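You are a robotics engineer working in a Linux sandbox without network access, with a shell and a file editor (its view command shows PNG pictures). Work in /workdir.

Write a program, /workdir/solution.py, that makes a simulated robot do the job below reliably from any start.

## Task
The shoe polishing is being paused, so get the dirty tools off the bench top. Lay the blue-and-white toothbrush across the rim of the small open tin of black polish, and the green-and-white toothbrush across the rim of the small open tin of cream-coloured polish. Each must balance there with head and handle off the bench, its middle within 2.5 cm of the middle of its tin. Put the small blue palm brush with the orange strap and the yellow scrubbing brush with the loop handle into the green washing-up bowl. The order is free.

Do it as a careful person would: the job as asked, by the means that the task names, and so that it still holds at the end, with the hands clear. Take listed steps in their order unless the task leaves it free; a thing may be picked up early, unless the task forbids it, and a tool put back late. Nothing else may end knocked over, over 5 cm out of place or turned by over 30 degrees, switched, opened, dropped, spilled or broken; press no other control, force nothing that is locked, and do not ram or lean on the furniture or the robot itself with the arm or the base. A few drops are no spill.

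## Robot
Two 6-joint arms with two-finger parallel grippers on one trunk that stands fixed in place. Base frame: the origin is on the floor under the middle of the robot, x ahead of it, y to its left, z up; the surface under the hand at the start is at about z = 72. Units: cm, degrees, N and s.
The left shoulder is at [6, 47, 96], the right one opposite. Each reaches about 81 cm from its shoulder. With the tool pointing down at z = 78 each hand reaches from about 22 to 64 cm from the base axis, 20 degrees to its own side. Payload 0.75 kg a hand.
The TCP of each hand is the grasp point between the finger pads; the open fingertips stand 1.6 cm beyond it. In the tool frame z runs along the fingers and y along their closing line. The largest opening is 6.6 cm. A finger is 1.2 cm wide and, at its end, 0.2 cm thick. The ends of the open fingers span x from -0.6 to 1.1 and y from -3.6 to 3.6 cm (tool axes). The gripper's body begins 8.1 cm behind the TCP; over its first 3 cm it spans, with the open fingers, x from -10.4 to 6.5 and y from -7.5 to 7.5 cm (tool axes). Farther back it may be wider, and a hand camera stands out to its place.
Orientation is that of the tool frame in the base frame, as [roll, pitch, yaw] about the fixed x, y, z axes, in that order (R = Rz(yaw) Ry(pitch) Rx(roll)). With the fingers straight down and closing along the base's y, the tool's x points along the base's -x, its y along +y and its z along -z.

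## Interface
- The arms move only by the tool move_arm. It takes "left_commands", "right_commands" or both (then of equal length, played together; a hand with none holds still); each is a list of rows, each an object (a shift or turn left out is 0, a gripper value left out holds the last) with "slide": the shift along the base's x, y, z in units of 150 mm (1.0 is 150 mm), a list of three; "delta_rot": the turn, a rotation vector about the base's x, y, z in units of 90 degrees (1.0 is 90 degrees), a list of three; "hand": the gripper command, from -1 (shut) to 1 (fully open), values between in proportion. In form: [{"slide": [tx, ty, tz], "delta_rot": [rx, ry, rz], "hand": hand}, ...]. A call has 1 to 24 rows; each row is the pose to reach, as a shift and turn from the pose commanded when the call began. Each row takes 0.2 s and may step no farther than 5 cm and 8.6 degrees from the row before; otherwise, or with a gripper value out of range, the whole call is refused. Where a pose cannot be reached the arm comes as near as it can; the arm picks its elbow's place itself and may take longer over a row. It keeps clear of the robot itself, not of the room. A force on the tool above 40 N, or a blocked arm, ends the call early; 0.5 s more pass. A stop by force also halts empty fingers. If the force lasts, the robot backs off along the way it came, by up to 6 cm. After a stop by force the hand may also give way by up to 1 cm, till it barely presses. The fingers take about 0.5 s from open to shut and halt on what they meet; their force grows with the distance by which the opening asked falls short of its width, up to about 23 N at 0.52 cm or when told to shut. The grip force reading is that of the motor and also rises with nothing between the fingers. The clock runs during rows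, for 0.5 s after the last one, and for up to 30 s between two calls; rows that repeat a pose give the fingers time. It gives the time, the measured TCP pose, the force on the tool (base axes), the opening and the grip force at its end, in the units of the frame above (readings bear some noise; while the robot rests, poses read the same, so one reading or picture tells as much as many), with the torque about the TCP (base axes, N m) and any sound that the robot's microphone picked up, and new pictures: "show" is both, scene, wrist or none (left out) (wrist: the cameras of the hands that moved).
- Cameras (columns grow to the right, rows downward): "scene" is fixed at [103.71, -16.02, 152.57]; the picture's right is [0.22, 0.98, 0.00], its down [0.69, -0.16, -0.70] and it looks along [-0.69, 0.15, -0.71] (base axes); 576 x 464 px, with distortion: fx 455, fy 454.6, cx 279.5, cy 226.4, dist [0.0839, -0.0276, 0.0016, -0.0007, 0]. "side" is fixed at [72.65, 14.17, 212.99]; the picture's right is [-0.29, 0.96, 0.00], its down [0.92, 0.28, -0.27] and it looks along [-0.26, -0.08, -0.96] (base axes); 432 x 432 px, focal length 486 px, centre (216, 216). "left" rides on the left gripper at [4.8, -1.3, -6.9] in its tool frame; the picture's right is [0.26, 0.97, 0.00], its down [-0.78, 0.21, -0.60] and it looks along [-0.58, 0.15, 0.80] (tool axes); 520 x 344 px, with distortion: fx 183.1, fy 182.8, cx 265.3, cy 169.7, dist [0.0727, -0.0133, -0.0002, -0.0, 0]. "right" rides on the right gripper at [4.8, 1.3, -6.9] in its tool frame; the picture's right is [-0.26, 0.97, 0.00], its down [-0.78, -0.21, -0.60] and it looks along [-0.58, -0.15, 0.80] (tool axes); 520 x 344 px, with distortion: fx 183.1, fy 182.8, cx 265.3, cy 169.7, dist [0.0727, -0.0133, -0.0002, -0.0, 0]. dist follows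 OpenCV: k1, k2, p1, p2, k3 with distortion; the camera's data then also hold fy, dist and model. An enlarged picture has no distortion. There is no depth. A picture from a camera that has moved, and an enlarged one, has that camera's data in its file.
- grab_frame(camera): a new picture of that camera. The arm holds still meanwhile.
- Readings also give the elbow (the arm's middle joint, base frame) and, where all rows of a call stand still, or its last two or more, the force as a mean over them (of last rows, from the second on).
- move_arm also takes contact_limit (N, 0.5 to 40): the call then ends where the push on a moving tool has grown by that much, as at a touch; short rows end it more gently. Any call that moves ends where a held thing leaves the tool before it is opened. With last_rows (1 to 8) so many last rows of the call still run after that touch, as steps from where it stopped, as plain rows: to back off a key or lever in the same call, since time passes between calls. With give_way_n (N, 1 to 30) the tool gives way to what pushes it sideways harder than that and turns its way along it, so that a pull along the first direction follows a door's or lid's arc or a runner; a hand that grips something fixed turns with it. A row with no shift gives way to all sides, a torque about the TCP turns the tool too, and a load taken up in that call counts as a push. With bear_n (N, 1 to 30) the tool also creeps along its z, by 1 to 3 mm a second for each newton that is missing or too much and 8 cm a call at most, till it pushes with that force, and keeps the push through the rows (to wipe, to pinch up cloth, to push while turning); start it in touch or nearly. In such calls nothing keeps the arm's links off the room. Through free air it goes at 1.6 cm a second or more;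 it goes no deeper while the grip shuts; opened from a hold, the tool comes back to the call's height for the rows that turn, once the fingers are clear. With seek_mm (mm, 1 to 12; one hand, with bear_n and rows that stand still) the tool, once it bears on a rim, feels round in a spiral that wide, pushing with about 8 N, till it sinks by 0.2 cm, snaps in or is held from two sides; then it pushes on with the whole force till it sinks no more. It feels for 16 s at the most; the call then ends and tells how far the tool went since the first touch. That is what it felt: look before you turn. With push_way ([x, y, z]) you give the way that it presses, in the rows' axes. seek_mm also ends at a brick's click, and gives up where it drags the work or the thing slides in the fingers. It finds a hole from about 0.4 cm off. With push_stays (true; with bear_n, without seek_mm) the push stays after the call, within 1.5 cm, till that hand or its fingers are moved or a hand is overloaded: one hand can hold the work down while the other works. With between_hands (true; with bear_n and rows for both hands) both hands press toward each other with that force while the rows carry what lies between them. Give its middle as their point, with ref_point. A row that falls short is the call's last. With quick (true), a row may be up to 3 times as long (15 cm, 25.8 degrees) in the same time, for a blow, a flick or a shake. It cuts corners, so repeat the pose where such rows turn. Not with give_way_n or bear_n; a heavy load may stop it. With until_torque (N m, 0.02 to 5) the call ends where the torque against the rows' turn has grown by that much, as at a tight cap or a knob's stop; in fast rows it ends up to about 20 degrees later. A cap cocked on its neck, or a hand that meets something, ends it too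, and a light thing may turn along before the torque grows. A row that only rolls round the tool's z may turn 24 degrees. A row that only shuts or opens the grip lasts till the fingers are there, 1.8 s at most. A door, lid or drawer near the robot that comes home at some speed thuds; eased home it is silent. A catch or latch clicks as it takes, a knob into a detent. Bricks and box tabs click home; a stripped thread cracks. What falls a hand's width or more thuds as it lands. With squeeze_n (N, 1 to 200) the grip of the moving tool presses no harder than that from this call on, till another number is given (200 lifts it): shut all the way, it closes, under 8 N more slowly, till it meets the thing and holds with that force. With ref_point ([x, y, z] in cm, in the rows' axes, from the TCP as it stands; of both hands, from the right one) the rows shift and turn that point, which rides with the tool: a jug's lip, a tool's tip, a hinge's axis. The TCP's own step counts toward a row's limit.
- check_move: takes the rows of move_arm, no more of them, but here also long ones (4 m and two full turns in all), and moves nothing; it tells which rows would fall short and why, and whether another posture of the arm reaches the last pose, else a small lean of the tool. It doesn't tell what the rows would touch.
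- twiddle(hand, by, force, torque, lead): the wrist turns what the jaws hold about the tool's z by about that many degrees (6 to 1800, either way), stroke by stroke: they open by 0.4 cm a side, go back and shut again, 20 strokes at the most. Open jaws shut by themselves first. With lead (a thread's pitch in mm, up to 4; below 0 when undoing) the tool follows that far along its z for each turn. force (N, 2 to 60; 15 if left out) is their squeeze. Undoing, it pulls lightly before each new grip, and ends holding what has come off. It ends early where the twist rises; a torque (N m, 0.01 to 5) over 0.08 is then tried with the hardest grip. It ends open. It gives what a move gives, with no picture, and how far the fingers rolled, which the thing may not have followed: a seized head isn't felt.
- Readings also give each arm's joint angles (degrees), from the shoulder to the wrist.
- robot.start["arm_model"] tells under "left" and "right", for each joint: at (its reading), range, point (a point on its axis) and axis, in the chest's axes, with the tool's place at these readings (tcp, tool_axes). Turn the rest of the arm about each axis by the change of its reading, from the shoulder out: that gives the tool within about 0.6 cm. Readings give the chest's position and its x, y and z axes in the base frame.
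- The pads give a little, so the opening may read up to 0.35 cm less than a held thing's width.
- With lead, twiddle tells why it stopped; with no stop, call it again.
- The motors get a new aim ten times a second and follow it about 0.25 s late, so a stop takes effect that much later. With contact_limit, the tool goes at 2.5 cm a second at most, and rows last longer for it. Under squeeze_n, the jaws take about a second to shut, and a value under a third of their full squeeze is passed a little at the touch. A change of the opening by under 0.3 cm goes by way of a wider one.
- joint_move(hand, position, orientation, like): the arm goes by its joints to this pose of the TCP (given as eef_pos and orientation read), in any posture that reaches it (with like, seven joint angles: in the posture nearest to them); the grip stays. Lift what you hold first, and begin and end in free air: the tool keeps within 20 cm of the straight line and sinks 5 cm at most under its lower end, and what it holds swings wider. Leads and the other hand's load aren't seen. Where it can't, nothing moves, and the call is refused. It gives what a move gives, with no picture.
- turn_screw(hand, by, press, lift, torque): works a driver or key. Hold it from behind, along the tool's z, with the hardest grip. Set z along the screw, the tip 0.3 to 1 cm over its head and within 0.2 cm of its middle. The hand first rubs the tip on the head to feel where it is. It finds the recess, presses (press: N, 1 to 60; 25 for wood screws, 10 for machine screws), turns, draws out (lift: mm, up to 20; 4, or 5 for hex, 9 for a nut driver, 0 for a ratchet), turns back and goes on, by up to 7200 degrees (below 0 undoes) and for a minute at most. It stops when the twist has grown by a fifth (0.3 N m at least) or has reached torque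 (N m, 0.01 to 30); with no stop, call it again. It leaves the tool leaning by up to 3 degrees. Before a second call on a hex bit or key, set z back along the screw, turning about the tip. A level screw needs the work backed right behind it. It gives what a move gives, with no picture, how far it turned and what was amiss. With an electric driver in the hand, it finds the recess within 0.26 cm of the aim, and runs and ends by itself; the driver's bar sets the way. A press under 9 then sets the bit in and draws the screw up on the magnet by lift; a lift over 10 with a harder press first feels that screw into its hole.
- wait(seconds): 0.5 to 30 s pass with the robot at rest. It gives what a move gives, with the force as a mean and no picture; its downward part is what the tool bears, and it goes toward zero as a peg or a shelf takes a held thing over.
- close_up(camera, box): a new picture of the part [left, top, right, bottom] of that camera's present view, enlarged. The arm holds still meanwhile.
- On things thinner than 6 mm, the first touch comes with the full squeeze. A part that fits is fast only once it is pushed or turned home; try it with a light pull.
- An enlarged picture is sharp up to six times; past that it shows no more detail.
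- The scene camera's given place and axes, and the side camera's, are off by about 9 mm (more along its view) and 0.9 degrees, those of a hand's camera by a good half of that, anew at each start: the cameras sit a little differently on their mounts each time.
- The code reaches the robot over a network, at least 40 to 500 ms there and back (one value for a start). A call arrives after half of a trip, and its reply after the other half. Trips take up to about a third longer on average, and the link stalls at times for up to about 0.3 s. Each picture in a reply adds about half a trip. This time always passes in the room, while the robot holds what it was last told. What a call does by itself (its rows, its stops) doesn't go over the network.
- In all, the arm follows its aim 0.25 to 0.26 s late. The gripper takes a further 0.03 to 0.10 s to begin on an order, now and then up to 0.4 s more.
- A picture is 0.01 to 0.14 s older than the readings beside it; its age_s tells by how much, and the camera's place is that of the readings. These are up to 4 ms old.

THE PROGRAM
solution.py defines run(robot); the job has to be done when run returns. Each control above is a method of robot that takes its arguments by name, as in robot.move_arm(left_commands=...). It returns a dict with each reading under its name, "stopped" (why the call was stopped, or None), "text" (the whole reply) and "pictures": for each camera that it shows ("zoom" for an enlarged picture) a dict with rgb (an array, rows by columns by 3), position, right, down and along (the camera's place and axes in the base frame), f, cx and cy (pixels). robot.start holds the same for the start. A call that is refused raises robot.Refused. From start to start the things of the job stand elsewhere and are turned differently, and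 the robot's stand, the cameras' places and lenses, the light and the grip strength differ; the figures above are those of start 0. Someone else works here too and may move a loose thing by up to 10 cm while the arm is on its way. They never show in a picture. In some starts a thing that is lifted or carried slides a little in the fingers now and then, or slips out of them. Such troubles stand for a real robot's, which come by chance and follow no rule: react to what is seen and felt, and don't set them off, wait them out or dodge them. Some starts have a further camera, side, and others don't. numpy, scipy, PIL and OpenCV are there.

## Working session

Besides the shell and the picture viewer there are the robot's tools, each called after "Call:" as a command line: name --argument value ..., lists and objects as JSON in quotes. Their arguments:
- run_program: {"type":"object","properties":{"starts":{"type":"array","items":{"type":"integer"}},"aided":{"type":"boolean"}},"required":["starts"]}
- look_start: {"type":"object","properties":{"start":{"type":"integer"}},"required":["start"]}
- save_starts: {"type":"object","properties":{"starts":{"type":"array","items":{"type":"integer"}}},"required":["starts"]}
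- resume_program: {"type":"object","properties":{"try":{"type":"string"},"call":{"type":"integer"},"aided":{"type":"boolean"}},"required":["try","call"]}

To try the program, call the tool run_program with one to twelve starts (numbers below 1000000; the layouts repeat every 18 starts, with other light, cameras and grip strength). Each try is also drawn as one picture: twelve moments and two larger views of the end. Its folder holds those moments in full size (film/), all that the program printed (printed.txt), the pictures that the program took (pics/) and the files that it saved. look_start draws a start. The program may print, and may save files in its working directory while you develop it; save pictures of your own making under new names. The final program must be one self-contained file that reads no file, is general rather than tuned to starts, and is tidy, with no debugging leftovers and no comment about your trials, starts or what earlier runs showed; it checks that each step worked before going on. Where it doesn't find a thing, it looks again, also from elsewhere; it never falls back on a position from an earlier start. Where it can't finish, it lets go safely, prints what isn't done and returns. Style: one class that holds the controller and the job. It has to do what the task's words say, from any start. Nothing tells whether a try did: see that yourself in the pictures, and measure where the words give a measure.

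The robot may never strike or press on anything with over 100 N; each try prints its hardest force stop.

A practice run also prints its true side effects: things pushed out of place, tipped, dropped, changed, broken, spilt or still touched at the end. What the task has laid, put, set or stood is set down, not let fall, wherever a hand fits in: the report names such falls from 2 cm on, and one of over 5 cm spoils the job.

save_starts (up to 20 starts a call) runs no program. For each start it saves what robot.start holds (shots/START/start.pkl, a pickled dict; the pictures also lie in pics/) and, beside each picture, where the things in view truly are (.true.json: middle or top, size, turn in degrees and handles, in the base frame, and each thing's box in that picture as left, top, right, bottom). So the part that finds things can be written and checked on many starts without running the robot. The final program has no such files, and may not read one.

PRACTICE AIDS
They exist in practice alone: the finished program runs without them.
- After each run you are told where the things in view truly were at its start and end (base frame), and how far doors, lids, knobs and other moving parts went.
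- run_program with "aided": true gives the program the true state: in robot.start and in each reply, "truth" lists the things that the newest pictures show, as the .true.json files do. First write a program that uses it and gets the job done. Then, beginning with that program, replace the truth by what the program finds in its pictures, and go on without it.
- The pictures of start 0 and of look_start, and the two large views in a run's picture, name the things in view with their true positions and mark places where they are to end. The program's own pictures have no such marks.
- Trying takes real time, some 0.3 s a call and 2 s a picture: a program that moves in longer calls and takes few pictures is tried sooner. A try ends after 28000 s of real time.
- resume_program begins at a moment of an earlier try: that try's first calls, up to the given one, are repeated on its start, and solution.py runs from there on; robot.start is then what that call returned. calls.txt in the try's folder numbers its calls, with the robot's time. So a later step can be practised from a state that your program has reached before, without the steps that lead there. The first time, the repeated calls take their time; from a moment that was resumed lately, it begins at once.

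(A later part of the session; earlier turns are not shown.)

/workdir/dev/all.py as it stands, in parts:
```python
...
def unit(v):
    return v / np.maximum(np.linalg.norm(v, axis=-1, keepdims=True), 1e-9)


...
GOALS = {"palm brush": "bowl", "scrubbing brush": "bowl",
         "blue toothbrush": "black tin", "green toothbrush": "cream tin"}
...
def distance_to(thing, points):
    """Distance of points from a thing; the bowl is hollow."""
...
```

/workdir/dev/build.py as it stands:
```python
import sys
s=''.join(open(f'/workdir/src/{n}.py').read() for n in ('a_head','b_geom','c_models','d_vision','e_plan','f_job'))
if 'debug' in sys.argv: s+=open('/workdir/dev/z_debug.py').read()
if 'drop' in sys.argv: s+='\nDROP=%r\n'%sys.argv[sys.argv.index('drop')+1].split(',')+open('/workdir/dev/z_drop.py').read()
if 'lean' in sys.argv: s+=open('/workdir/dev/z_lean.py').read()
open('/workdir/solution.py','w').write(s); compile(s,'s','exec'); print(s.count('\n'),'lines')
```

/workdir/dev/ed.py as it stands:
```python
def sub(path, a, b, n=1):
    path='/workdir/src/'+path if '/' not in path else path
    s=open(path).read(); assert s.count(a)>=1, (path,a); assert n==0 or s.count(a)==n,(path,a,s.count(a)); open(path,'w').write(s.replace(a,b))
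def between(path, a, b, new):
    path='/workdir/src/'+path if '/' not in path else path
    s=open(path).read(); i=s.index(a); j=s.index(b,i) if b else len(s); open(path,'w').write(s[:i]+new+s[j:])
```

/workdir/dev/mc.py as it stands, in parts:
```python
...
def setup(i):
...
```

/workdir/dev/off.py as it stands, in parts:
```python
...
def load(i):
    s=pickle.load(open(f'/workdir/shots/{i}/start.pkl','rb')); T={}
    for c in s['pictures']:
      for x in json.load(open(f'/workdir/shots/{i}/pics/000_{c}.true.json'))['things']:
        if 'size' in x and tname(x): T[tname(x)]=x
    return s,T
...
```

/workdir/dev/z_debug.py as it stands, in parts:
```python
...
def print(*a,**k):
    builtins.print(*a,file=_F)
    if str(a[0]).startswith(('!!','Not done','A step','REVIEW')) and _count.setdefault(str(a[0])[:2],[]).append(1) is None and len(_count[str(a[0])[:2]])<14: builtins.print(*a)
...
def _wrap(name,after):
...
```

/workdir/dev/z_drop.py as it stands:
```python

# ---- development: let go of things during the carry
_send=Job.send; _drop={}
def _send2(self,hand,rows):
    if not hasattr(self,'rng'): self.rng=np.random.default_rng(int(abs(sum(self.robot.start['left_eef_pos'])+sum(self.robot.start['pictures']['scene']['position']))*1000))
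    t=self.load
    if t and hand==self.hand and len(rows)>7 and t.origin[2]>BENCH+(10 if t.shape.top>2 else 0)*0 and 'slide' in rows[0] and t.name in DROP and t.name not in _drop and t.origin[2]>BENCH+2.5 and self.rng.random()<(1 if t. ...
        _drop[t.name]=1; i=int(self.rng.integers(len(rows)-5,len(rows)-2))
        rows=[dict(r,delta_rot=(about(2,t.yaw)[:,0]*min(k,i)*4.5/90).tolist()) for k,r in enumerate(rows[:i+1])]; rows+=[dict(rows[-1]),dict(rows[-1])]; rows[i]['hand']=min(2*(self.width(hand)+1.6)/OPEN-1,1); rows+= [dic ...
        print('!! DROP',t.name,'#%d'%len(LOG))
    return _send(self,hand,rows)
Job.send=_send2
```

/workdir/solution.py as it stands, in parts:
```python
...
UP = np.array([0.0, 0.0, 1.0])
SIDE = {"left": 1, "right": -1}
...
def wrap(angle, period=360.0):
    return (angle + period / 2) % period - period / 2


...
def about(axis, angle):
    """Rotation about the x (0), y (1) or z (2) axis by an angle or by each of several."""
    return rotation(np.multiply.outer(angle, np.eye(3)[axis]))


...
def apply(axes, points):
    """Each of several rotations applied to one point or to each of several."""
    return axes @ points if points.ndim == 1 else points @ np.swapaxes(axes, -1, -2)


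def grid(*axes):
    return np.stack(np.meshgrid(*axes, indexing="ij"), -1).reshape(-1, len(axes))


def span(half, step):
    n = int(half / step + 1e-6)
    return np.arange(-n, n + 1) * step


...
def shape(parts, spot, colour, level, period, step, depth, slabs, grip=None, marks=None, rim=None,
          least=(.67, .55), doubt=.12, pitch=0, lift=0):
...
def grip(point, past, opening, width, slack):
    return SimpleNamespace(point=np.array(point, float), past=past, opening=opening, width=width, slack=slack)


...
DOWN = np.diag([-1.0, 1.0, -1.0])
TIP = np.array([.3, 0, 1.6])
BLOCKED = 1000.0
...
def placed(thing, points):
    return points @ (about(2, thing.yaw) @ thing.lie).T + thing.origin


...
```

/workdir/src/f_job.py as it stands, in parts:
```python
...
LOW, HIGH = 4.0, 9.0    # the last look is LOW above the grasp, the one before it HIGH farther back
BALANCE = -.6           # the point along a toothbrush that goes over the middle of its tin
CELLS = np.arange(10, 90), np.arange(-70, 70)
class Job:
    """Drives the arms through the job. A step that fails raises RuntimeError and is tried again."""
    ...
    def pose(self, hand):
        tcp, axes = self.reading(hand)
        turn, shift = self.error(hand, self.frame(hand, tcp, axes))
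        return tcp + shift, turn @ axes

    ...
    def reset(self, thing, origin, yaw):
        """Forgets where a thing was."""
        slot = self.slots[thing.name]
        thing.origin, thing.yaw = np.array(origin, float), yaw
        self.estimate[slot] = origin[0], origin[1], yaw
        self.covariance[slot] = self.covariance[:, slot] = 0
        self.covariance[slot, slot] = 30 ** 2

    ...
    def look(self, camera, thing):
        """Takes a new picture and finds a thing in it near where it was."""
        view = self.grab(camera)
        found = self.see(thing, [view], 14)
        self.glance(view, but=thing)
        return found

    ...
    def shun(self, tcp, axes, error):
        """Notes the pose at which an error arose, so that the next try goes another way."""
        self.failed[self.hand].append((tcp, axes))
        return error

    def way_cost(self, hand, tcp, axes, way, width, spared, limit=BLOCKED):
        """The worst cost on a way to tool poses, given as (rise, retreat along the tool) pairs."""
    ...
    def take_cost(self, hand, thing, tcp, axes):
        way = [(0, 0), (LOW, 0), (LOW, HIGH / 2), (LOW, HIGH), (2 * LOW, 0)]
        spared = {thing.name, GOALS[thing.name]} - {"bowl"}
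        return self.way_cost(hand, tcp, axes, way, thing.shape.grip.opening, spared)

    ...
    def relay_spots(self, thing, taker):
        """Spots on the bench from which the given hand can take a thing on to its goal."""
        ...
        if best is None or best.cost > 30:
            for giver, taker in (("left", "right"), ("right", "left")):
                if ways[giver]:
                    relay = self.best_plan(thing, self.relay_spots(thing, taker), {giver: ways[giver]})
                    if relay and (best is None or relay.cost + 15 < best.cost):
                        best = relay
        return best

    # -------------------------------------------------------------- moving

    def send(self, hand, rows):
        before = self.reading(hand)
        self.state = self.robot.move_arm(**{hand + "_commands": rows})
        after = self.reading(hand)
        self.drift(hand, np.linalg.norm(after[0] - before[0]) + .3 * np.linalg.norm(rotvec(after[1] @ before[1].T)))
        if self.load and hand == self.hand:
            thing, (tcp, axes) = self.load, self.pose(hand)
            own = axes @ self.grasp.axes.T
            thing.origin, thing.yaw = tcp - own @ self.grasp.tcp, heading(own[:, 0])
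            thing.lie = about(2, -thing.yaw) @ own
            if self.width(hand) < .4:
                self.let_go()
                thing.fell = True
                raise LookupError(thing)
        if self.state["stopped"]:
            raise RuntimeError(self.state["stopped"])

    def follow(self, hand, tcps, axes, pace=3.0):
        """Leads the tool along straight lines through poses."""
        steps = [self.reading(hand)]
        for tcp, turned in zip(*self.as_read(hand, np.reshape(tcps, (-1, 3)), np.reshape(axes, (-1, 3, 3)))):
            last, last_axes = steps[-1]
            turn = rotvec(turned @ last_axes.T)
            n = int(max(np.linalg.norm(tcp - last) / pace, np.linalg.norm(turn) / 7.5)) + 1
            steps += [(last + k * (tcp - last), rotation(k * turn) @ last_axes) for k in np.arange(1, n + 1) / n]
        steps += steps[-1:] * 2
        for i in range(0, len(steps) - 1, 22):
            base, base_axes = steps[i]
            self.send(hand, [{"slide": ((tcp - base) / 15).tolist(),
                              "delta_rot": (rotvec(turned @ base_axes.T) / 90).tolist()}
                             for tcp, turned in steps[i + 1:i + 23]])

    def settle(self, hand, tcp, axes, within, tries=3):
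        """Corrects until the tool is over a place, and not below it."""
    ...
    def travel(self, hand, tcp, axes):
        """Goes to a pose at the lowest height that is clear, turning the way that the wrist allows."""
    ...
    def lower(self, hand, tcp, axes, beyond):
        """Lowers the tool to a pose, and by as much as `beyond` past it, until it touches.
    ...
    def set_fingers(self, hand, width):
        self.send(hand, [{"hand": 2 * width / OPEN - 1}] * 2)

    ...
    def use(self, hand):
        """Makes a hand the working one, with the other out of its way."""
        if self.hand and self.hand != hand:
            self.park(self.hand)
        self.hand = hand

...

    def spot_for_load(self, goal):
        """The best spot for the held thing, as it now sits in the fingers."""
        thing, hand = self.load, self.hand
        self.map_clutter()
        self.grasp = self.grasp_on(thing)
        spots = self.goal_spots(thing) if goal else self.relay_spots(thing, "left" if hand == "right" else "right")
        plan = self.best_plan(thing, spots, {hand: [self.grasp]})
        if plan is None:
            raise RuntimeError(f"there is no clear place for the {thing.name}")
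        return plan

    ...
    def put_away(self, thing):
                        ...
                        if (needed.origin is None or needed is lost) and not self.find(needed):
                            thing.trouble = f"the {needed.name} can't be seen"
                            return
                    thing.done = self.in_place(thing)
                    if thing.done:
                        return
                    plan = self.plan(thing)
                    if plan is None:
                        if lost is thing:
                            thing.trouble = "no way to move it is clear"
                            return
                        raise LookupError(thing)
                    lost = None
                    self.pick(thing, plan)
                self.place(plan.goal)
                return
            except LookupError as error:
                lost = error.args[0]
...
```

```bash
cd /workdir/dev; cat > tmp.py <<'E'
from ed import *
sub('f_job.py','def send(self, hand, rows):','def send(self, hand, rows, **options):')
sub('f_job.py','self.robot.move_arm(**{hand + "_commands": rows})','self.robot.move_arm(**{hand + "_commands": rows}, **options)')
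sub('f_job.py','def follow(self, hand, tcps, axes, pace=3.0):','def follow(self, hand, tcps, axes, pace=3.0, **options):')
sub('f_job.py','for tcp, turned in steps[i + 1:i + 23]])','for tcp, turned in steps[i + 1:i + 23]], **options)')
sub('f_job.py','''    def spot_for_load(self, goal):''','''    def draw_out(self, thing):
        """Draws a thing that no grasp fits into the open, with shut fingertips pressed on its top."""
        hand = max(SIDE, key=lambda hand: SIDE[hand] * thing.origin[1])
        spots = self.relay_spots(thing, hand)
        shifts = (spots.origins - thing.origin) * [1, 1, 0]
        cost = spots.cost + 2 * np.linalg.norm(shifts, axis=1) + np.abs(wrap(spots.yaws - thing.yaw, 180))
        shift = shifts[cost.argmin()]
        yaw, lean = grid(np.arange(0, 360, 15), span(56, 8)).T
        axes = about(2, yaw) @ about(1, lean) @ DOWN
        top = np.r_[thing.shape.grip.point[:2], thing.shape.top]
        tcp = placed(thing, top) - apply(axes, TIP)
        cost = (lean / 24) ** 2 + sum(self.way_cost(hand, at, axes, APPROACH, 0, {thing.name})
                                      for at in (tcp, tcp + shift))
        if cost.min() > BLOCKED or np.linalg.norm(shift) > 12:
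            return False
        tcp, axes = tcp[cost.argmin()], axes[cost.argmin()]
        self.use(hand)
        self.travel(hand, tcp + LOW * UP - HIGH * axes[:, 2], axes)
        if self.look(hand, thing) and np.linalg.norm(placed(thing, top) - axes @ TIP - tcp) < 2:
            tcp = placed(thing, top) - axes @ TIP
            self.set_fingers(hand, 0)
            self.follow(hand, tcp + LOW * UP, axes)
            self.settle(hand, tcp + 2 * UP, axes, .3)
            if self.lower(hand, tcp, axes, 1.0) is not None:
                thing.fell = True
                for way in (0 * shift, shift):
                    self.follow(hand, self.pose(hand)[0] + way, axes, pace=.5, bear_n=5, push_way=[0, 0, -1])
                thing.origin = thing.origin + shift
        return True

    def spot_for_load(self, goal):''')
sub('f_job.py','''        way = [(0, 0), (LOW, 0), (LOW, HIGH / 2), (LOW, HIGH), (2 * LOW, 0)]
''','')
sub('f_job.py','return self.way_cost(hand, tcp, axes, way, thing.shape.grip.opening, spared)','return self.way_cost(hand, tcp, axes, APPROACH, thing.shape.grip.opening, spared)')
sub('f_job.py','''BALANCE = -.6''','''APPROACH = (0, 0), (LOW, 0), (LOW, HIGH / 2), (LOW, HIGH), (2 * LOW, 0)
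BALANCE = -.6''')
sub('f_job.py','''                        if lost is thing:
''','''                        if lost is thing and not self.draw_out(thing):
''')
sub('f_job.py','''                thing.origin = thing.origin + shift
''','''                self.reset(thing, thing.origin + shift, thing.yaw)
''')
E
python3 tmp.py
cat > z_resume.py <<'E'

# ---- development: begin from a resumed moment
_run3=run
def run(robot):
    if 'arm_model' not in robot.start or len(robot.start.get('pictures') or {})<3:
        first=pickle.load(open(FIRST,'rb'))[0][0][2]
        st=robot.move_arm(left_commands=[{'hand':1}]*3,right_commands=[{'hand':1}]*3)
        class R:
            Refused=robot.Refused
            def __getattr__(s,n): return getattr(robot,n)
        r=R(); r.start={**first}
        _sv=Job.survey
        def sv(self):
            _sv(self); self.state=st
            for t in self.things.values():
                x=TRUE.get(t.name)
        Job.survey=sv
        return _run3(r)
    _run3(robot)
E
cat >> build.py <<'E'
if 'resume' in sys.argv:
    s+='\nFIRST=%r\n'%sys.argv[sys.argv.index('resume')+1]+open('/workdir/dev/z_resume.py').read(); open('/workdir/solution.py','w').write(s)
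E
cd ..; cp runs/017_start16/log.pkl /workdir/dev/first16.pkl; python3 dev/build.py debug resume /workdir/dev/first16.pkl; sed -n 10,32p runs/017_start16/calls.txt | cut -c1-150; grep -n -m12 -A0 "palm brush" runs/017_start16/dbg.txt | cut -c1-150
```

```text
1505 lines
10 20.7 s close_up
11 25.2 s move_arm
12 28.2 s move_arm
13 28.2 s grab_frame
14 30.5 s move_arm
15 30.5 s grab_frame
16 32.5 s move_arm
17 33.7 s move_arm
18 37.7 s move_arm
19 40.5 s move_arm
20 41.4 s move_arm
21 41.5 s grab_frame
22 47.2 s move_arm
23 48.2 s move_arm
24 51.0 s move_arm
25 51.0 s grab_frame
26 53.5 s move_arm
27 53.5 s grab_frame
28 55.2 s move_arm
29 56.4 s move_arm
30 57.9 s move_arm
31 59.1 s move_arm
32 60.2 s move_arm
4:  #0 NOT SEEN scene palm brush (None,)
--
9:  #0 NOT SEEN side palm brush (None,)
--
12:  #10 NOT SEEN scene palm brush (None,)
13:  #10 NOT SEEN side palm brush (None,)
14:  #10 seen side palm brush [27.53 25.   72.  ] 10 q0.89 v1.00 c1.00  err [0.03 0.4 ] -0 tilt 0 z [72.0, 74.9] [ 0.04 -0.59 -0.03  0.19  0.03  0.05]
15:PLAN palm brush left bowl cost 8.5 take 6.9 [0.38 0.02 2.31] [-0.41 -0.16 -0.9 ] [31.16  8.45 72.5 ] 298
16:!! KIND palm brush None
--
19:  #13 seen left palm brush [27.5  24.59 72.  ] 14 q0.88 v1.00 c1.00  err [-0.02  0.06] 3 tilt 0 z [72.0, 74.9] [ 0.35 -2.07 -0.22  0.03  0.07 -0.01
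--
21:  #15 seen left palm brush [34.97 18.54 72.  ] 9 q0.80 v0.50 c0.90  err [0.57 0.24] 1 tilt 0 z [72.0, 74.9] [ 0.36 -2.3   0.13  0.01  0.07 -0.  ]
22:!! #15 pick  the palm brush has moved
--
25:!! no plan palm brush
--
29:  #21 seen left palm brush [35.09 19.38 72.  ] -2 q0.80 v0.99 c0.99  err [0.66 0.26] -3 tilt 0 z [72.0, 74.9] [-0.74 -3.05  0.38  0.03  0.06 -0.02]
```

Call:
resume_program --try "017_start16" --call 17 --aided true

```text
start 16: the program ran to its end; ended at 900 s after 495 calls; force stops 0; side effects: none; picture: runs/018_start16/film.png
truly, at the start (base frame, cm): toothbrush middle [38.2, 37.9, 72.8], turned -90.0 degrees; tin of black polish middle [52.3, 29.6, 73.0], turned 1.0 degrees; toothbrush middle [41.8, -44.4, 72.8], turned -90.0 degrees; tin of clear polish middle [52.8, -29.5, 73.0], turned 128.0 degrees; blue palm brush middle [27.5, 24.6, 73.4], turned 10.0 degrees; washing up bowl middle [35.0, 0.8, 79.5], turned -94.0 degrees; scrubbing brush middle [32.2, -24.0, 76.2], turned -161.0 degrees
truly, at the end (base frame, cm): toothbrush middle [51.5, 29.1, 74.8], turned -100.0 degrees; tin of black polish middle [52.2, 29.6, 73.0], turned 2.0 degrees; toothbrush middle [52.2, -30.1, 74.8], turned -130.0 degrees; tin of clear polish middle [52.8, -29.5, 73.0], turned 129.0 degrees; blue palm brush middle [34.3, 18.3, 73.4], turned 8.0 degrees; washing up bowl middle [35.0, 0.8, 79.5], turned -94.0 degrees; scrubbing brush middle [34.9, -2.7, 76.6], turned -138.0 degrees; shoe cleaner spray trigger middle [55.9, -48.1, 90.0], turned to -0.0 degrees (shut 0.0, open 20.0); shoe cleaner spray middle [57.0, -51.0, 83.2], turned -70.0 degrees; sponge middle [60.0, -40.0, 73.6]
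truly, parts that move: shoe cleaner spray trigger turns from 0 (shut) to 20 (open) degrees: -0 at the start, -0 to -0 on the way, -0 at the end
!! no plan palm brush
!! no plan palm brush
!! no plan palm brush
!! no plan palm brush
!! no plan palm brush
!! no plan palm brush
!! no plan palm brush
!! no plan palm brush
REVIEW ['palm brush']
!! #258 pick  the palm brush has moved
!! no plan palm brush
!! no plan palm brush
!! no plan palm brush
!! no plan palm brush
REVIEW ['palm brush']
REVIEW ['palm brush']
Not done: the palm brush isn't at the bowl (the palm brush isn't where it was).
```

```bash
cd /workdir; grep -v "NOT SEEN" runs/018_start16/dbg.txt | sed -n 8,60p | cut -c1-160; python3 - <<'E'
import cv2,glob,numpy as np
a=sorted(glob.glob('/workdir/runs/018_start16/pics/*left*.png')); print(a[:14])
ims=[cv2.imread(x) for x in a[:9]]
cv2.imwrite('/workdir/dev/a.png',np.vstack([np.hstack(ims[i:i+3]) for i in (0,3,6)]))
E
```

```text
      #1 t44.7 l n4 d[0. 0. 2.] ->[28.25, 24.44, 84.62] F[-2.4, 0.5, -9.3] w6.61 
      #2 t48.1 l n14 d[ 4.71 20.55 21.38] ->[33.51, 44.68, 106.36] F[0.7, -1.0, -9.0] w6.61 
      #4 t49.5 r n3 d[-0.03  0.13 -0.15] ->[33.16, -45.12, 106.05] F[7.1, 0.2, 3.8] w6.64 
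  #11 seen side palm brush [34.55 18.62 72.  ] 9 q0.85 v0.56 c0.93  err [0.15 0.32] 1 tilt 0 z [72.0, 74.9] [ 0.03 -0.59 -0.03  0.19  0.02  0.05]
!! no plan palm brush
  #17 seen side palm brush [34.55 18.63 72.  ] 9 q0.85 v0.56 c0.93  err [0.15 0.33] 1 tilt 0 z [72.0, 74.9] [ 0.03 -0.6  -0.03  0.19  0.02  0.05]
!! no plan palm brush
      #18 t65.7 l n22 d[  4.85 -19.43 -20.2 ] ->[38.08, 25.56, 86.63] F[-13.2, 2.7, 2.8] w6.61 
  #19 seen left palm brush [34.39 17.77 72.  ] 12 q0.90 v0.44 c1.00  err [ 0.13 -0.05] 2 tilt 0 z [72.0, 74.9] [ 0.89 -2.2  -0.16  0.03  0.08 -0.05]
      #20 t67.4 l n2 d[0 0 0] ->[38.1, 25.52, 86.62] F[-11.1, 1.8, 3.1] w0.02 
      #21 t69.2 l n6 d[-3.13 -6.49 -6.37] ->[35.28, 19.1, 80.67] F[5.3, -0.2, 4.7] w0.02 
      #22 t70.3 l n3 d[-0.31 -0.06  0.  ] ->[34.99, 18.96, 80.48] F[5.6, -0.4, 2.6] w0.02 
      #23 t71.9 l n5 d[-0.02  0.08 -3.13] ->[34.5, 19.0, 77.33] F[-2.9, 2.1, 5.8] w0.02 
      #24 t73.1 l n3 d[ 0.47  0.04 -0.35] ->[34.91, 18.96, 77.09] F[-11.8, 3.8, 9.3] w0.02 
      #25 t74.2 l n3 d[ 0.06  0.08 -0.35] ->[35.24, 18.89, 77.06] F[-11.0, 3.2, 13.2] w0.02 
      #26 t75.4 l n3 d[-0.    0.    1.07] ->[34.99, 19.03, 77.06] F[3.8, -2.7, -2.7] w0.02 
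  #26 touch 0.8160407627250237
      #27 t76.6 l n3 d[-0.  0.  0.] ->[35.08, 18.95, 77.06] F[2.5, -0.7, 5.5] w0.02 
      #28 t81.3 l n21 d[-3.56  8.36  0.  ] ->[32.11, 26.59, 74.25] F[4.3, -9.8, 12.8] w0.02 
      #29 t83.3 l n2 d[0 0 0] ->[32.17, 26.57, 74.24] F[1.8, -0.2, -1.1] w2.40 
      #30 t84.9 l n5 d[-0.  0.  4.] ->[31.16, 27.27, 76.72] F[8.2, -1.6, -10.7] w2.39 
      #31 t86.0 l n3 d[ 1.01 -0.7   1.52] ->[31.85, 26.9, 78.19] F[-3.9, 1.1, -8.6] w2.39 
      #32 t87.4 l n4 d[-0.  0.  2.] ->[32.09, 26.85, 80.12] F[-1.4, 0.5, -9.1] w2.39 
      #33 t91.6 l n18 d[-2.74  0.99 21.93] ->[30.18, 27.92, 102.12] F[-0.8, 3.6, -7.8] w2.39 
      #34 t93.6 l n2 d[0 0 0] ->[30.17, 27.92, 102.12] F[4.2, -2.0, 2.5] w6.60 
  #35 seen left palm brush [34.69 19.16 72.  ] 10 q0.80 v1.00 c1.00  err [0.29 0.97] 2 tilt 0 z [72.0, 74.9] [ 0.78 -1.89 -0.13  0.02  0.06 -0.04]
!! no plan palm brush
      #36 t102.7 l n18 d[  8.33  -2.57 -15.86] ->[37.96, 25.39, 86.8] F[-11.9, 1.7, 2.4] w6.60 
  #37 seen left palm brush [34.34 17.68 72.  ] 9 q0.89 v0.43 c1.00  err [0.32 0.04] 1 tilt 0 z [72.0, 74.9] [ 0.51 -2.82 -0.48  0.07  0.09 -0.11]
      #38 t104.3 l n2 d[0 0 0] ->[37.95, 25.39, 86.86] F[-7.9, 0.9, 3.0] w0.00 
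      #39 t106.1 l n6 d[-2.83 -6.35 -6.56] ->[35.61, 18.87, 80.43] F[4.1, 0.3, 4.4] w0.00 
      #40 t107.3 l n3 d[-0.49  0.17  0.  ] ->[35.22, 19.08, 80.18] F[0.9, 0.0, 2.7] w0.00 
      #41 t108.8 l n5 d[-0.1  -0.04 -2.78] ->[34.87, 19.08, 77.66] F[-4.5, 2.4, 6.4] w0.00 
      #42 t110.0 l n3 d[ 0.25 -0.04 -0.35] ->[34.88, 19.07, 77.16] F[-9.1, 4.6, 7.0] w0.00 
      #43 t111.2 l n3 d[ 0.24 -0.03 -0.35] ->[35.08, 18.89, 77.07] F[-8.5, 2.9, 9.3] w0.00 
      #44 t112.3 l n3 d[-0.    0.   -0.35] ->[35.31, 18.81, 77.06] F[-8.9, 4.3, 14.0] w0.00 
      #45 t113.5 l n3 d[-0.    0.    1.12] ->[35.19, 18.95, 77.07] F[1.1, -1.0, -1.6] w0.00 
  #45 touch 0.7632387067304478
      #46 t114.7 l n3 d[-0.  0.  0.] ->[35.37, 18.8, 77.07] F[-0.6, 1.2, 5.9] w0.00 
      #47 t119.4 l n21 d[-3.69  8.27  0.  ] ->[32.13, 26.56, 74.26] F[3.6, -5.1, 15.9] w0.00 
      #48 t121.4 l n2 d[0 0 0] ->[31.96, 26.64, 74.27] F[1.0, 3.3, 2.6] w2.34 
      #49 t123.0 l n5 d[-0.  0.  4.] ->[31.27, 27.15, 76.52] F[9.9, -3.1, -9.8] w2.40 
      #50 t124.2 l n3 d[ 0.69 -0.51  1.75] ->[31.73, 26.83, 78.4] F[-2.4, 0.8, -8.9] w2.40 
      #51 t125.6 l n4 d[-0.  0.  2.] ->[31.93, 26.79, 80.24] F[-2.5, 0.5, -9.7] w2.40 
      #52 t129.7 l n18 d[-2.55  0.98 21.85] ->[29.95, 27.67, 102.35] F[-2.4, 3.6, -7.8] w2.40 
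      #53 t131.7 l n2 d[0 0 0] ->[29.94, 27.67, 102.35] F[3.9, -2.5, 3.9] w6.58 
  #54 seen left palm brush [34.76 18.67 72.  ] 9 q0.80 v1.00 c1.00  err [0.35 0.48] 1 tilt 0 z [72.0, 74.9] [ 0.46 -2.42 -0.42  0.05  0.06 -0.07]
!! no plan palm brush
      #55 t140.4 l n16 d[  6.8   -1.97 -16.06] ->[36.85, 25.33, 87.04] F[2.8, -2.2, 4.8] w6.58 
  #56 seen left palm brush [34.69 17.27 72.  ] 12 q0.89 v0.27 c1.00  err [ 0.55 -0.3 ] 2 tilt 0 z [72.0, 74.9] [ 0.34 -3.27 -0.52  0.07  0.09 -0.12]
      #57 t142.1 l n2 d[0 0 0] ->[36.74, 25.34, 86.93] F[-0.9, -1.1, 3.6] w0.01 
      #58 t143.9 l n6 d[-1.63 -6.54 -6.62] ->[34.87, 19.11, 80.3] F[-4.6, 3.6, 6.7] w0.01 
      #59 t145.1 l n3 d[ 0.24 -0.31  0.  ] ->[34.93, 18.91, 80.19] F[-9.2, 5.3, 4.8] w0.01 
['/workdir/runs/018_start16/pics/026_left.png', '/workdir/runs/018_start16/pics/043_left.png', '/workdir/runs/018_start16/pics/063_left.png', '/workdir/runs/018_start16/pics/066_left.png', '/workdir/runs/018_start16/pics/087_left.png', '/workdir/runs/018_start16/pics/090_left.png', '/workdir/runs/018_start16/pics/110_left.png', '/workdir/runs/018_start16/pics/113_left.png', '/workdir/runs/018_start16/pics/130_left.png', '/workdir/runs/018_start16/pics/133_left.png', '/workdir/runs/018_start16/pics/153_left.png', '/workdir/runs/018_start16/pics/156_left.png', '/workdir/runs/018_start16/pics/173_left.png', '/workdir/runs/018_start16/pics/176_left.png']
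```

View /workdir/dev/a.png

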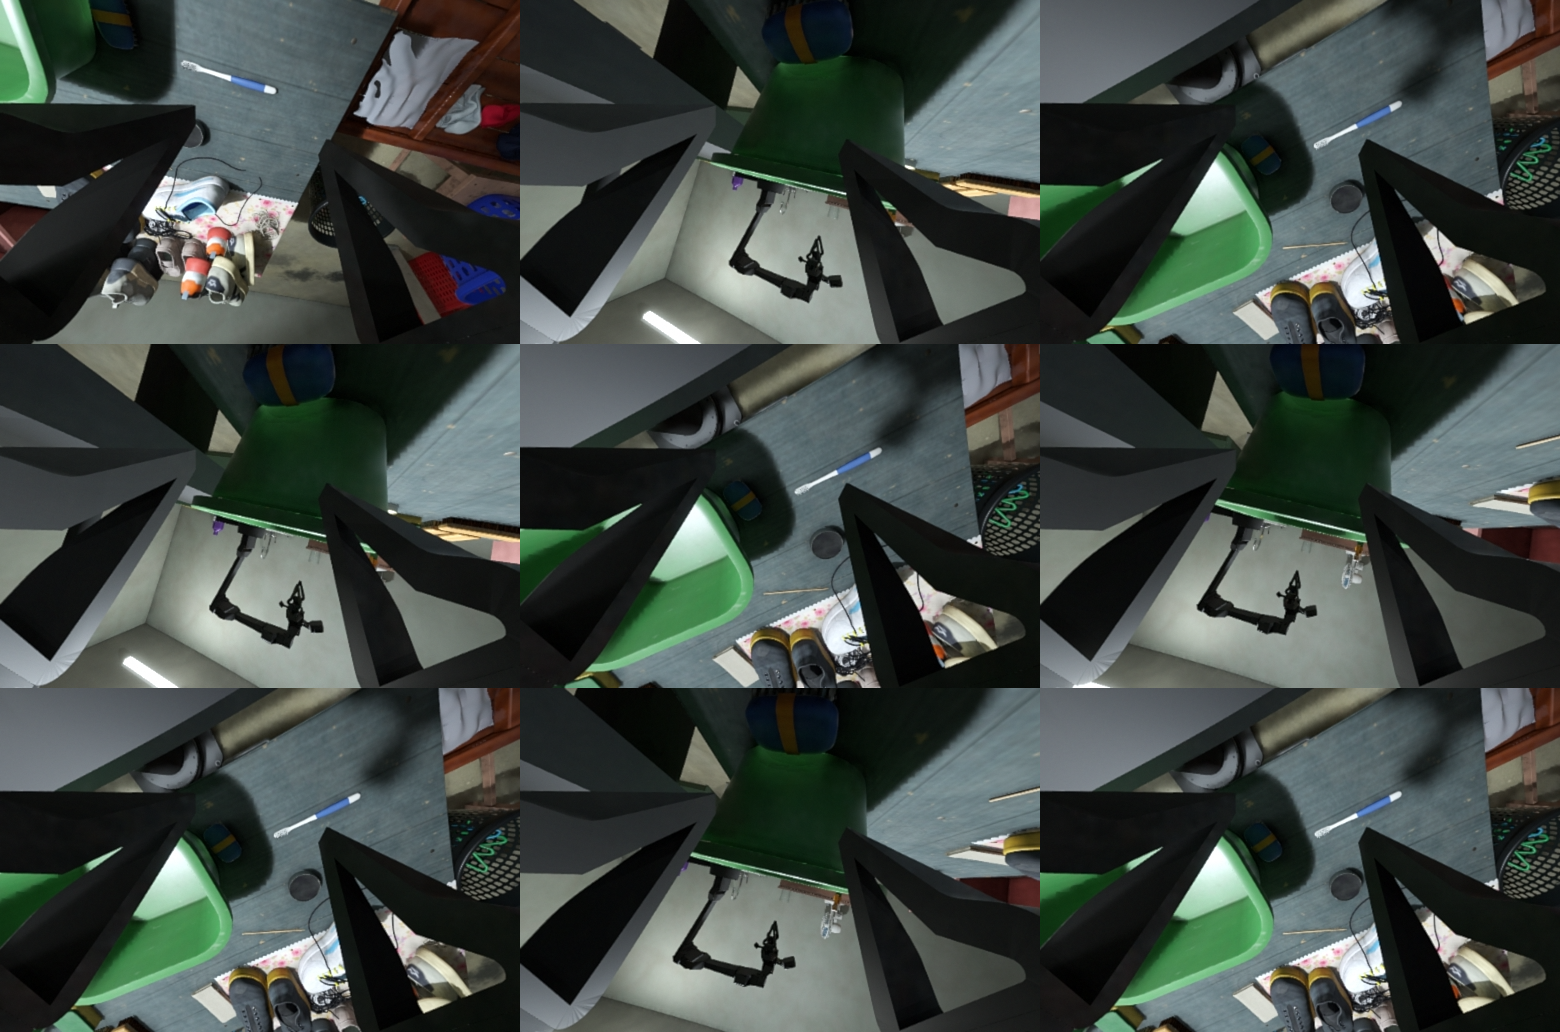

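```bash
cd /workdir/dev; cat > tmp.py <<'E'
from ed import *
sub('f_job.py','def send(self, hand, rows, **options):','def send(self, hand, rows):')
sub('f_job.py','self.robot.move_arm(**{hand + "_commands": rows}, **options)','self.robot.move_arm(**{hand + "_commands": rows})')
sub('f_job.py','def follow(self, hand, tcps, axes, pace=3.0, **options):','def follow(self, hand, tcps, axes, pace=3.0):')
sub('f_job.py','for tcp, turned in steps[i + 1:i + 23]], **options)','for tcp, turned in steps[i + 1:i + 23]])')
between('f_job.py','    def draw_out(','    def spot_for_load(','''    def nudge(self, thing, push):
        """Pushes a thing along the bench with the shut fingertips."""
        hand, axes = push.hand, push.axes
        self.use(hand)
        self.travel(hand, push.tcp + LOW * UP - HIGH * axes[:, 2], axes)
        was = thing.origin.copy()
        if self.look(hand, thing) and np.linalg.norm(thing.origin - was) < 2:
            tcp = push.tcp + thing.origin - was
            self.set_fingers(hand, 0)
            self.follow(hand, tcp + LOW * UP, axes)
            self.settle(hand, tcp + 2 * UP, axes, .3)
            if (self.lower(hand, tcp, axes, 0) or 0) > 1:
                raise self.shun(tcp, axes, RuntimeError(f"the fingers met something beside the {thing.name}"))
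            thing.fell = True
            self.follow(hand, self.pose(hand)[0] + push.shift, axes, pace=.6)

''')
sub('f_job.py','''    # -------------------------------------------------------------- moving
''','''    def plan_push(self, thing):
        """How to push a thing that no grasp fits to a place where one does; None if there is no way."""
        hand = max(SIDE, key=lambda hand: SIDE[hand] * thing.origin[1])
        spots = self.relay_spots(thing, hand)
        shifts = (spots.origins - thing.origin) * [1, 1, 0]
        lengths = np.linalg.norm(shifts, axis=1)
        near = (lengths > 2) & (lengths < 12) & (np.abs(wrap(spots.yaws - thing.yaw)) <= 15)
        yaw, lean = grid(np.arange(0, 360, 15), span(56, 8)).T
        axes, pushes = about(2, yaw) @ about(1, lean) @ DOWN, []
        for shift, onward in zip(shifts[near], (spots.cost + lengths)[near]):
            behind = thing.origin + .3 * UP - np.outer(np.arange(0, 12, .2), unit(shift))
            tcp = behind[np.argmax(distance_to(thing, behind) > 1.5)] - apply(axes, TIP)
            shift = shift + 1.5 * unit(shift)
            cost = onward + (lean / 24) ** 2 + self.way_cost(hand, tcp, axes, APPROACH, 0, ())
            for share in (.5, 1):
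                cost += self.way_cost(hand, tcp + share * shift, axes, APPROACH[:2], 0, (thing.name,), BLOCKED - cost)
            i = cost.argmin()
            pushes.append(SimpleNamespace(hand=hand, tcp=tcp[i], axes=axes[i], shift=shift, cost=cost[i]))
        return min((push for push in pushes if push.cost < BLOCKED), key=lambda push: push.cost, default=None)

    # -------------------------------------------------------------- moving
''')
sub('f_job.py','''                        if lost is thing and not self.draw_out(thing):
                            thing.trouble = "no way to move it is clear"
                            return
''','''                        if lost is thing:
                            push = self.plan_push(thing)
                            if push is None:
                                thing.trouble = "no way to move it is clear"
                                return
                            self.nudge(thing, push)
''')
E
python3 tmp.py; cat >> z_debug.py <<'E'
_wrap('plan_push',lambda s,p,t: print('!! PUSH',p and (p.tcp,p.axes[:,2],p.shift,round(p.cost))))
_wrap('nudge',None)
E
cat > tmp2.py <<'E'
from mc import *
R=pickle.load(open('mc.pkl','rb')); R=[r for r in R if r[4]>=1e3 and 'green' not in r[1]]+[(16,'palm brush',np.array([34.4,18.3,72]),8)]
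Js={}
for r in R:
    J=Js.get(r[0]) or Js.setdefault(r[0],setup(r[0])); t=J.things[r[1]]; o,y=t.origin,t.yaw; t.origin,t.yaw=r[2],r[3]; t0=time.time(); p=J.plan_push(t)
    print(r[0],r[1],r[2][:2],'%.0f'%r[3],p and (p.tcp,p.axes[:,2],p.shift,round(p.cost)),'%.1fs'%(time.time()-t0)); t.origin,t.yaw=o,y
E
export OMP_NUM_THREADS=1; python3 tmp2.py; cd ..; python3 dev/build.py debug resume /workdir/dev/first16.pkl
```

```text
9 scrubbing brush [ 33.4  -13.74] 173 None 2.4s
16 palm brush [29.42 18.99] 6 None 3.9s
16 palm brush [29.34 19.16] 19 None 3.6s
16 palm brush [29.86 18.44] 7 None 3.8s
16 palm brush [27.37 18.07] 3 None 4.0s
16 palm brush [29.33 18.04] 2 None 3.7s
16 palm brush [31.59 19.  ] 16 None 3.7s
16 palm brush [29.24 18.58] 23 None 4.1s
16 scrubbing brush [ 39.71 -17.58] 196 None 2.2s
16 scrubbing brush [ 40.02 -19.43] 191 (array([ 30.69, -22.49,  73.72]), array([-0.17,  0.62, -0.77]), array([7.44, 1.78, 0.  ]), 41) 1.9s
16 scrubbing brush [ 40.58 -18.94] 195 (array([ 49.64, -15.05,  73.72]), array([-0.32,  0.56, -0.77]), array([-10.9 ,  -5.76,   0.  ]), 56) 1.9s
16 palm brush [34.4 18.3] 8 None 3.2s
1516 lines
```

```bash
cd /workdir/dev; export OMP_NUM_THREADS=1; cat > tmp2.py <<'E'
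from mc import *
J=setup(16); thing=J.things['palm brush']; thing.origin,thing.yaw=np.array([34.4,18.3,72]),8; self=J; hand='left'
spots = self.relay_spots(thing, hand)
shifts = (spots.origins - thing.origin) * [1, 1, 0]
lengths = np.linalg.norm(shifts, axis=1)
near = (lengths > 2) & (lengths < 14) & (np.abs(wrap(spots.yaws - thing.yaw)) <= 15)
yaw, lean = grid(np.arange(0, 360, 15), span(56, 8)).T
axes= about(2, yaw) @ about(1, lean) @ DOWN
for shift, onward in zip(shifts[near], (spots.cost + lengths)[near]):
    if onward>1000: continue
    behind = thing.origin + .3 * UP - np.outer(np.arange(0, 12, .2), unit(shift))
    b=behind[np.argmax(distance_to(thing, behind) > 1.5)]; tcp=b - apply(axes, TIP)
    print(shift,'%.0f'%onward,b,[round(self.way_cost(hand,tcp,axes,w,0,sp).min()) for w,sp in ((APPROACH[:1],()),(APPROACH[:1],(thing.name,)),(APPROACH[:2],()),(APPROACH[:4],()),(APPROACH,()))])
E
python3 tmp2.py
```

```text
[-6.4  5.7  0. ] 51 [38.28 14.84 72.3 ] [2049, 50, 2049, 2049, 2049]
[-6.4  8.7  0. ] 14 [37.13 14.59 72.3 ] [2037, 2037, 2037, 2037, 2037]
[-6.4 11.7  0. ] 17 [36.51 14.44 72.3 ] [2039, 2039, 2039, 2039, 2039]
[-3.4  5.7  0. ] 58 [36.65 14.52 72.3 ] [2038, 2038, 2038, 2038, 2038]
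[-3.4  8.7  0. ] 14 [35.93 14.39 72.3 ] [2040, 2040, 2040, 2040, 2040]
[-3.4 11.7  0. ] 17 [35.57 14.27 72.3 ] [2043, 2043, 2043, 2043, 2043]
[-0.4  5.7  0. ] 45 [34.69 14.11 72.3 ] [2040, 2040, 2040, 2040, 2040]
[2.6 5.7 0. ] 35 [32.41 13.93 72.3 ] [2034, 2034, 2034, 2034, 2034]
[5.6 5.7 0. ] 29 [30.48 14.31 72.3 ] [2041, 2041, 2041, 2041, 2041]
[8.6 5.7 0. ] 19 [29.57 15.1  72.3 ] [2041, 2041, 2041, 2041, 2041]
[11.6  2.7  0. ] 22 [28.75 16.99 72.3 ] [2040, 8, 2040, 2040, 2040]
```

```bash
cd /workdir/dev; export OMP_NUM_THREADS=1; cat > tmp.py <<'E'
from ed import *
sub('f_job.py','distance_to(thing, behind) > 1.5)]','distance_to(thing, behind) > 3)]')
sub('f_job.py','shift = shift + 1.5 * unit(shift)','shift = shift + 2 * unit(shift)')
sub('f_job.py','(lengths < 12)','(lengths < 14)')
sub('f_job.py','np.arange(0, 12, .2), unit(shift)','np.arange(0, 14, .2), unit(shift)')
E
python3 tmp.py; cat > tmp2.py <<'E'
from mc import *
R=pickle.load(open('mc.pkl','rb')); R=[r for r in R if r[4]>=1e3 and 'green' not in r[1]]+[(16,'palm brush',np.array([34.4,18.3,72]),8)]
Js={}
for r in R:
    J=Js.get(r[0]) or Js.setdefault(r[0],setup(r[0])); t=J.things[r[1]]; o,y=t.origin,t.yaw; t.origin,t.yaw=r[2],r[3]; t0=time.time(); p=J.plan_push(t)
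    print(r[0],r[1],r[2][:2],'%.0f'%r[3],p and (p.tcp,p.axes[:,2],p.shift,round(p.cost)),'%.1fs'%(time.time()-t0)); t.origin,t.yaw=o,y
E
python3 tmp2.py; cd ..; python3 dev/build.py debug resume /workdir/dev/first16.pkl
```

```text
9 scrubbing brush [ 33.4  -13.74] 173 None 2.7s
16 palm brush [29.42 18.99] 6 None 3.3s
16 palm brush [29.34 19.16] 19 (array([22.5 , 19.03, 73.59]), array([-0.37, -0.64, -0.67]), array([15.64,  2.11,  0.  ]), 78) 3.3s
16 palm brush [29.86 18.44] 7 None 4.2s
16 palm brush [27.37 18.07] 3 None 3.7s
16 palm brush [29.33 18.04] 2 None 3.6s
16 palm brush [31.59 19.  ] 16 (array([24.83, 18.97, 73.33]), array([-0.17, -0.62, -0.77]), array([13.38,  2.35,  0.  ]), 66) 3.2s
16 palm brush [29.24 18.58] 23 (array([22.45, 18.16, 73.59]), array([-0.37, -0.64, -0.67]), array([15.73,  2.76,  0.  ]), 82) 3.4s
16 scrubbing brush [ 39.71 -17.58] 196 (array([ 49.06, -11.91,  73.59]), array([-0.37,  0.64, -0.67]), array([-10.32,  -7.61,   0.  ]), 74) 1.9s
16 scrubbing brush [ 40.02 -19.43] 191 (array([ 29.16, -21.97,  73.72]), array([-0.17,  0.62, -0.77]), array([10.96,  1.75,  0.  ]), 27) 1.9s
16 scrubbing brush [ 40.58 -18.94] 195 (array([ 51.05, -14.3 ,  73.72]), array([-0.32,  0.56, -0.77]), array([-11.34,  -5.99,   0.  ]), 54) 1.9s
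16 palm brush [34.4 18.3] 8 None 2.5s
1516 lines
```

```bash
cd /workdir/dev; export OMP_NUM_THREADS=1; cat > tmp3.py <<'E'
from mc import *
J=setup(16); thing=J.things['palm brush']; thing.origin,thing.yaw=np.array([34.4,18.3,72]),8; self=J; hand='left'
yaw, lean = grid(np.arange(0, 360, 15), span(64, 8)).T
axes= about(2, yaw) @ about(1, lean) @ DOWN
for a in (0,10,20,30,40,50,130,140,150,160,170,180):
  for off in (2.2,3):
    shift=about(2,a)@[8,0,0]
    behind = thing.origin + .3 * UP - np.outer(np.arange(0, 12, .2), unit(shift))
    b=behind[np.argmax(distance_to(thing, behind) > off)]; tcp=b - apply(axes, TIP)
    C=np.array([self.way_cost(hand,tcp+k*shift,axes,w,0,sp) for k,w,sp in ((0,APPROACH[:1],()),(0,APPROACH[1:2],()),(0,APPROACH[2:4],()),(0,APPROACH[4:],()),(.5,APPROACH[:1],(thing.name,)),(.5,APPROACH[1:2],(thing.name,)),(1,APPROACH[:2],(thing.name,)))])
    i=np.minimum(C,100).sum(0).argmin(); print(a,off,b[:2],yaw[i],lean[i],C[:,i].round())
E
python3 tmp3.py
```

```text
0 2.2 [28.  18.3] 75 40 [ 8. 26.  0.  0. 17. 19. 20.]
0 3 [27.2 18.3] 255 -48 [23.  1.  0.  0. 10.  0. 26.]
10 2.2 [28.1  17.19] 240 -48 [3130.   12.    0.    3.   33.    3.   23.]
10 3 [27.31 17.05] 255 -48 [2085.    1.    0.    0.   22.    0.   26.]
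20 2.2 [28.2  16.04] 255 -48 [3160.    4.    0.    3.   35.    0.   47.]
20 3 [27.45 15.77] 255 -48 [3165.    6.    0.    4. 2072.    0.   21.]
30 2.2 [28.68 15.  ] 255 -48 [3205.   25.    0. 2034. 2075.    0.   43.]
30 3 [27.99 14.6 ] 255 -48 [3203. 2042.    0. 2039. 2096.    0.   20.]
40 2.2 [29.5  14.19] 270 -40 [2123. 2097.    1. 2062. 2170.    2.   25.]
40 3 [28.73 13.54] 255 -48 [3210. 3141.    0. 2066. 2119.    2.   19.]
50 2.2 [30.41 13.55] 300 32 [  23.    7.    3.    0. 3231. 3231. 3233.]
50 3 [29.9  12.94] 300 32 [  30.   11.    4.    0. 3230. 3181. 3255.]
130 2.2 [38.   14.01] 255 -48 [3208. 2045.    0. 2038.   43.    0.    7.]
130 3 [38.64 13.24] 60 -32 [3125.    5.    0.    0. 3220. 3217. 3279.]
140 2.2 [39.   14.44] 255 -48 [3192. 2025.    0. 2036.   45.    0.    7.]
140 3 [39.76 13.8 ] 255 -48 [3191. 2042.    0. 2039. 2089.    0.    6.]
150 2.2 [39.94 15.1 ] 255 -48 [2145.    4.    0. 2020.   34.    0.    7.]
150 3 [40.64 14.7 ] 255 -48 [2155.   10.    0. 2030. 2072.    0.    6.]
160 2.2 [40.6  16.04] 255 -48 [2090.    0.    0.    1.   36.    0.    7.]
160 3 [41.35 15.77] 255 -48 [2096.    0.    0.    2.   28.    0.    6.]
170 2.2 [40.9  17.15] 240 -48 [29.  0.  0.  0. 19.  0. 31.]
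170 3 [41.69 17.02] 255 -48 [17.  0.  0.  0. 38.  0.  6.]
180 2.2 [40.8 18.3] 240 -48 [ 6.  0.  0.  0. 10.  0. 22.]
180 3 [41.6 18.3] 75 40 [ 5.  5.  0.  0.  8. 11. 21.]
```

```bash
cd /workdir/dev; export OMP_NUM_THREADS=1; cat > tmp.py <<'E'
from ed import *
between('f_job.py','    def plan_push(','    # -------------------------------------------------------------- moving','''    def plan_push(self, thing):
        """How to push a thing that no grasp fits toward a place where one does; None if there is no way."""
        hand = max(SIDE, key=lambda hand: SIDE[hand] * thing.origin[1])
        spots = self.relay_spots(thing, hand)
        spots.cost += np.abs(wrap(spots.yaws - thing.yaw, 180))
        yaw, lean = grid(np.arange(0, 360, 15), span(56, 8)).T
        axes, pushes = about(2, yaw) @ about(1, lean) @ DOWN, []
        for turn, length in grid(np.arange(0, 360, 15), [7, 12]):
            way = about(2, thing.yaw + turn)[:, 0]
            behind = thing.origin + .3 * UP - np.outer(np.arange(0, 14, .2), way)
            tcp = behind[np.argmax(distance_to(thing, behind) > 2.5)] - apply(axes, TIP)
            onward = spots.cost + 6 * ((spots.origins - thing.origin - length * way) ** 2).sum(1)
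            cost = onward.min(initial=BLOCKED) + length + (lean / 24) ** 2
            shift = (length + 2) * way
            for share, steps, spared in ((0, APPROACH, ()), (.4, APPROACH[:1], GOALS), (1, APPROACH[:2], GOALS)):
                cost += self.way_cost(hand, tcp + share * shift, axes, steps, 0, spared, BLOCKED - cost)
            i = cost.argmin()
            pushes.append(SimpleNamespace(hand=hand, tcp=tcp[i], axes=axes[i], shift=shift, cost=cost[i]))
        return min((push for push in pushes if push.cost < BLOCKED), key=lambda push: push.cost, default=None)

''')
sub('f_job.py','''((0, APPROACH, ()), (.4, APPROACH[:1], GOALS), (1, APPROACH[:2], GOALS)):
                cost += self.way_cost(hand, tcp + share * shift, axes, steps, 0, spared, BLOCKED - cost)''','''((0, APPROACH), (.4, APPROACH[:1]), (1, APPROACH[:2])):
                spared = (thing.name,) if share else ()
                cost += self.way_cost(hand, tcp + share * shift, axes, steps, 0, spared, BLOCKED - cost)''')
sub('f_job.py','for share, steps, spared in','for share, steps in')
E
python3 tmp.py; python3 tmp2.py; cd ..; python3 dev/build.py debug resume /workdir/dev/first16.pkl
```

```text
9 scrubbing brush [ 33.4  -13.74] 173 (array([ 23.19, -16.02,  73.59]), array([-0.37,  0.64, -0.67]), array([13.88,  1.84,  0.  ]), 150) 2.5s
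16 palm brush [29.42 18.99] 6 (array([23.33, 21.17, 73.33]), array([-0.32, -0.56, -0.77]), array([ 8.88, -1.44,  0.  ]), 178) 2.9s
16 palm brush [29.34 19.16] 19 (array([23.19, 19.77, 73.33]), array([-0.32, -0.56, -0.77]), array([13.97,  0.99,  0.  ]), 90) 2.4s
16 palm brush [29.86 18.44] 7 (array([23.62, 20.18, 73.59]), array([-0.37, -0.64, -0.67]), array([ 8.92, -1.18,  0.  ]), 205) 2.5s
16 palm brush [27.37 18.07] 3 (array([34.28, 19.59, 73.33]), array([-0.17, -0.62, -0.77]), array([-8.99, -0.42,  0.  ]), 534) 2.7s
16 palm brush [29.33 18.04] 2 (array([36.26, 19.51, 73.33]), array([-0.17, -0.62, -0.77]), array([-8.99, -0.35,  0.  ]), 414) 3.0s
16 palm brush [31.59 19.  ] 16 (array([25.12, 20.12, 73.33]), array([-0.17, -0.62, -0.77]), array([14.  ,  0.19,  0.  ]), 84) 3.3s
16 palm brush [29.24 18.58] 23 (array([22.98, 20.23, 73.59]), array([-0.37, -0.64, -0.67]), array([ 8.94, -1.05,  0.  ]), 185) 3.4s
16 scrubbing brush [ 39.71 -17.58] 196 (array([ 29.81, -21.37,  73.59]), array([-0.37,  0.64, -0.67]), array([13.47,  3.8 ,  0.  ]), 76) 2.2s
16 scrubbing brush [ 40.02 -19.43] 191 (array([ 29.62, -22.24,  73.72]), array([-0.17,  0.62, -0.77]), array([13.75,  2.63,  0.  ]), 40) 2.0s
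16 scrubbing brush [ 40.58 -18.94] 195 (array([ 30.37, -22.58,  73.72]), array([-0.17,  0.62, -0.77]), array([13.5 ,  3.72,  0.  ]), 56) 2.4s
16 palm brush [34.4 18.3] 8 (array([28.12, 18.34, 73.59]), array([-0.19, -0.72, -0.67]), array([13.86,  1.95,  0.  ]), 116) 2.9s
1517 lines
```

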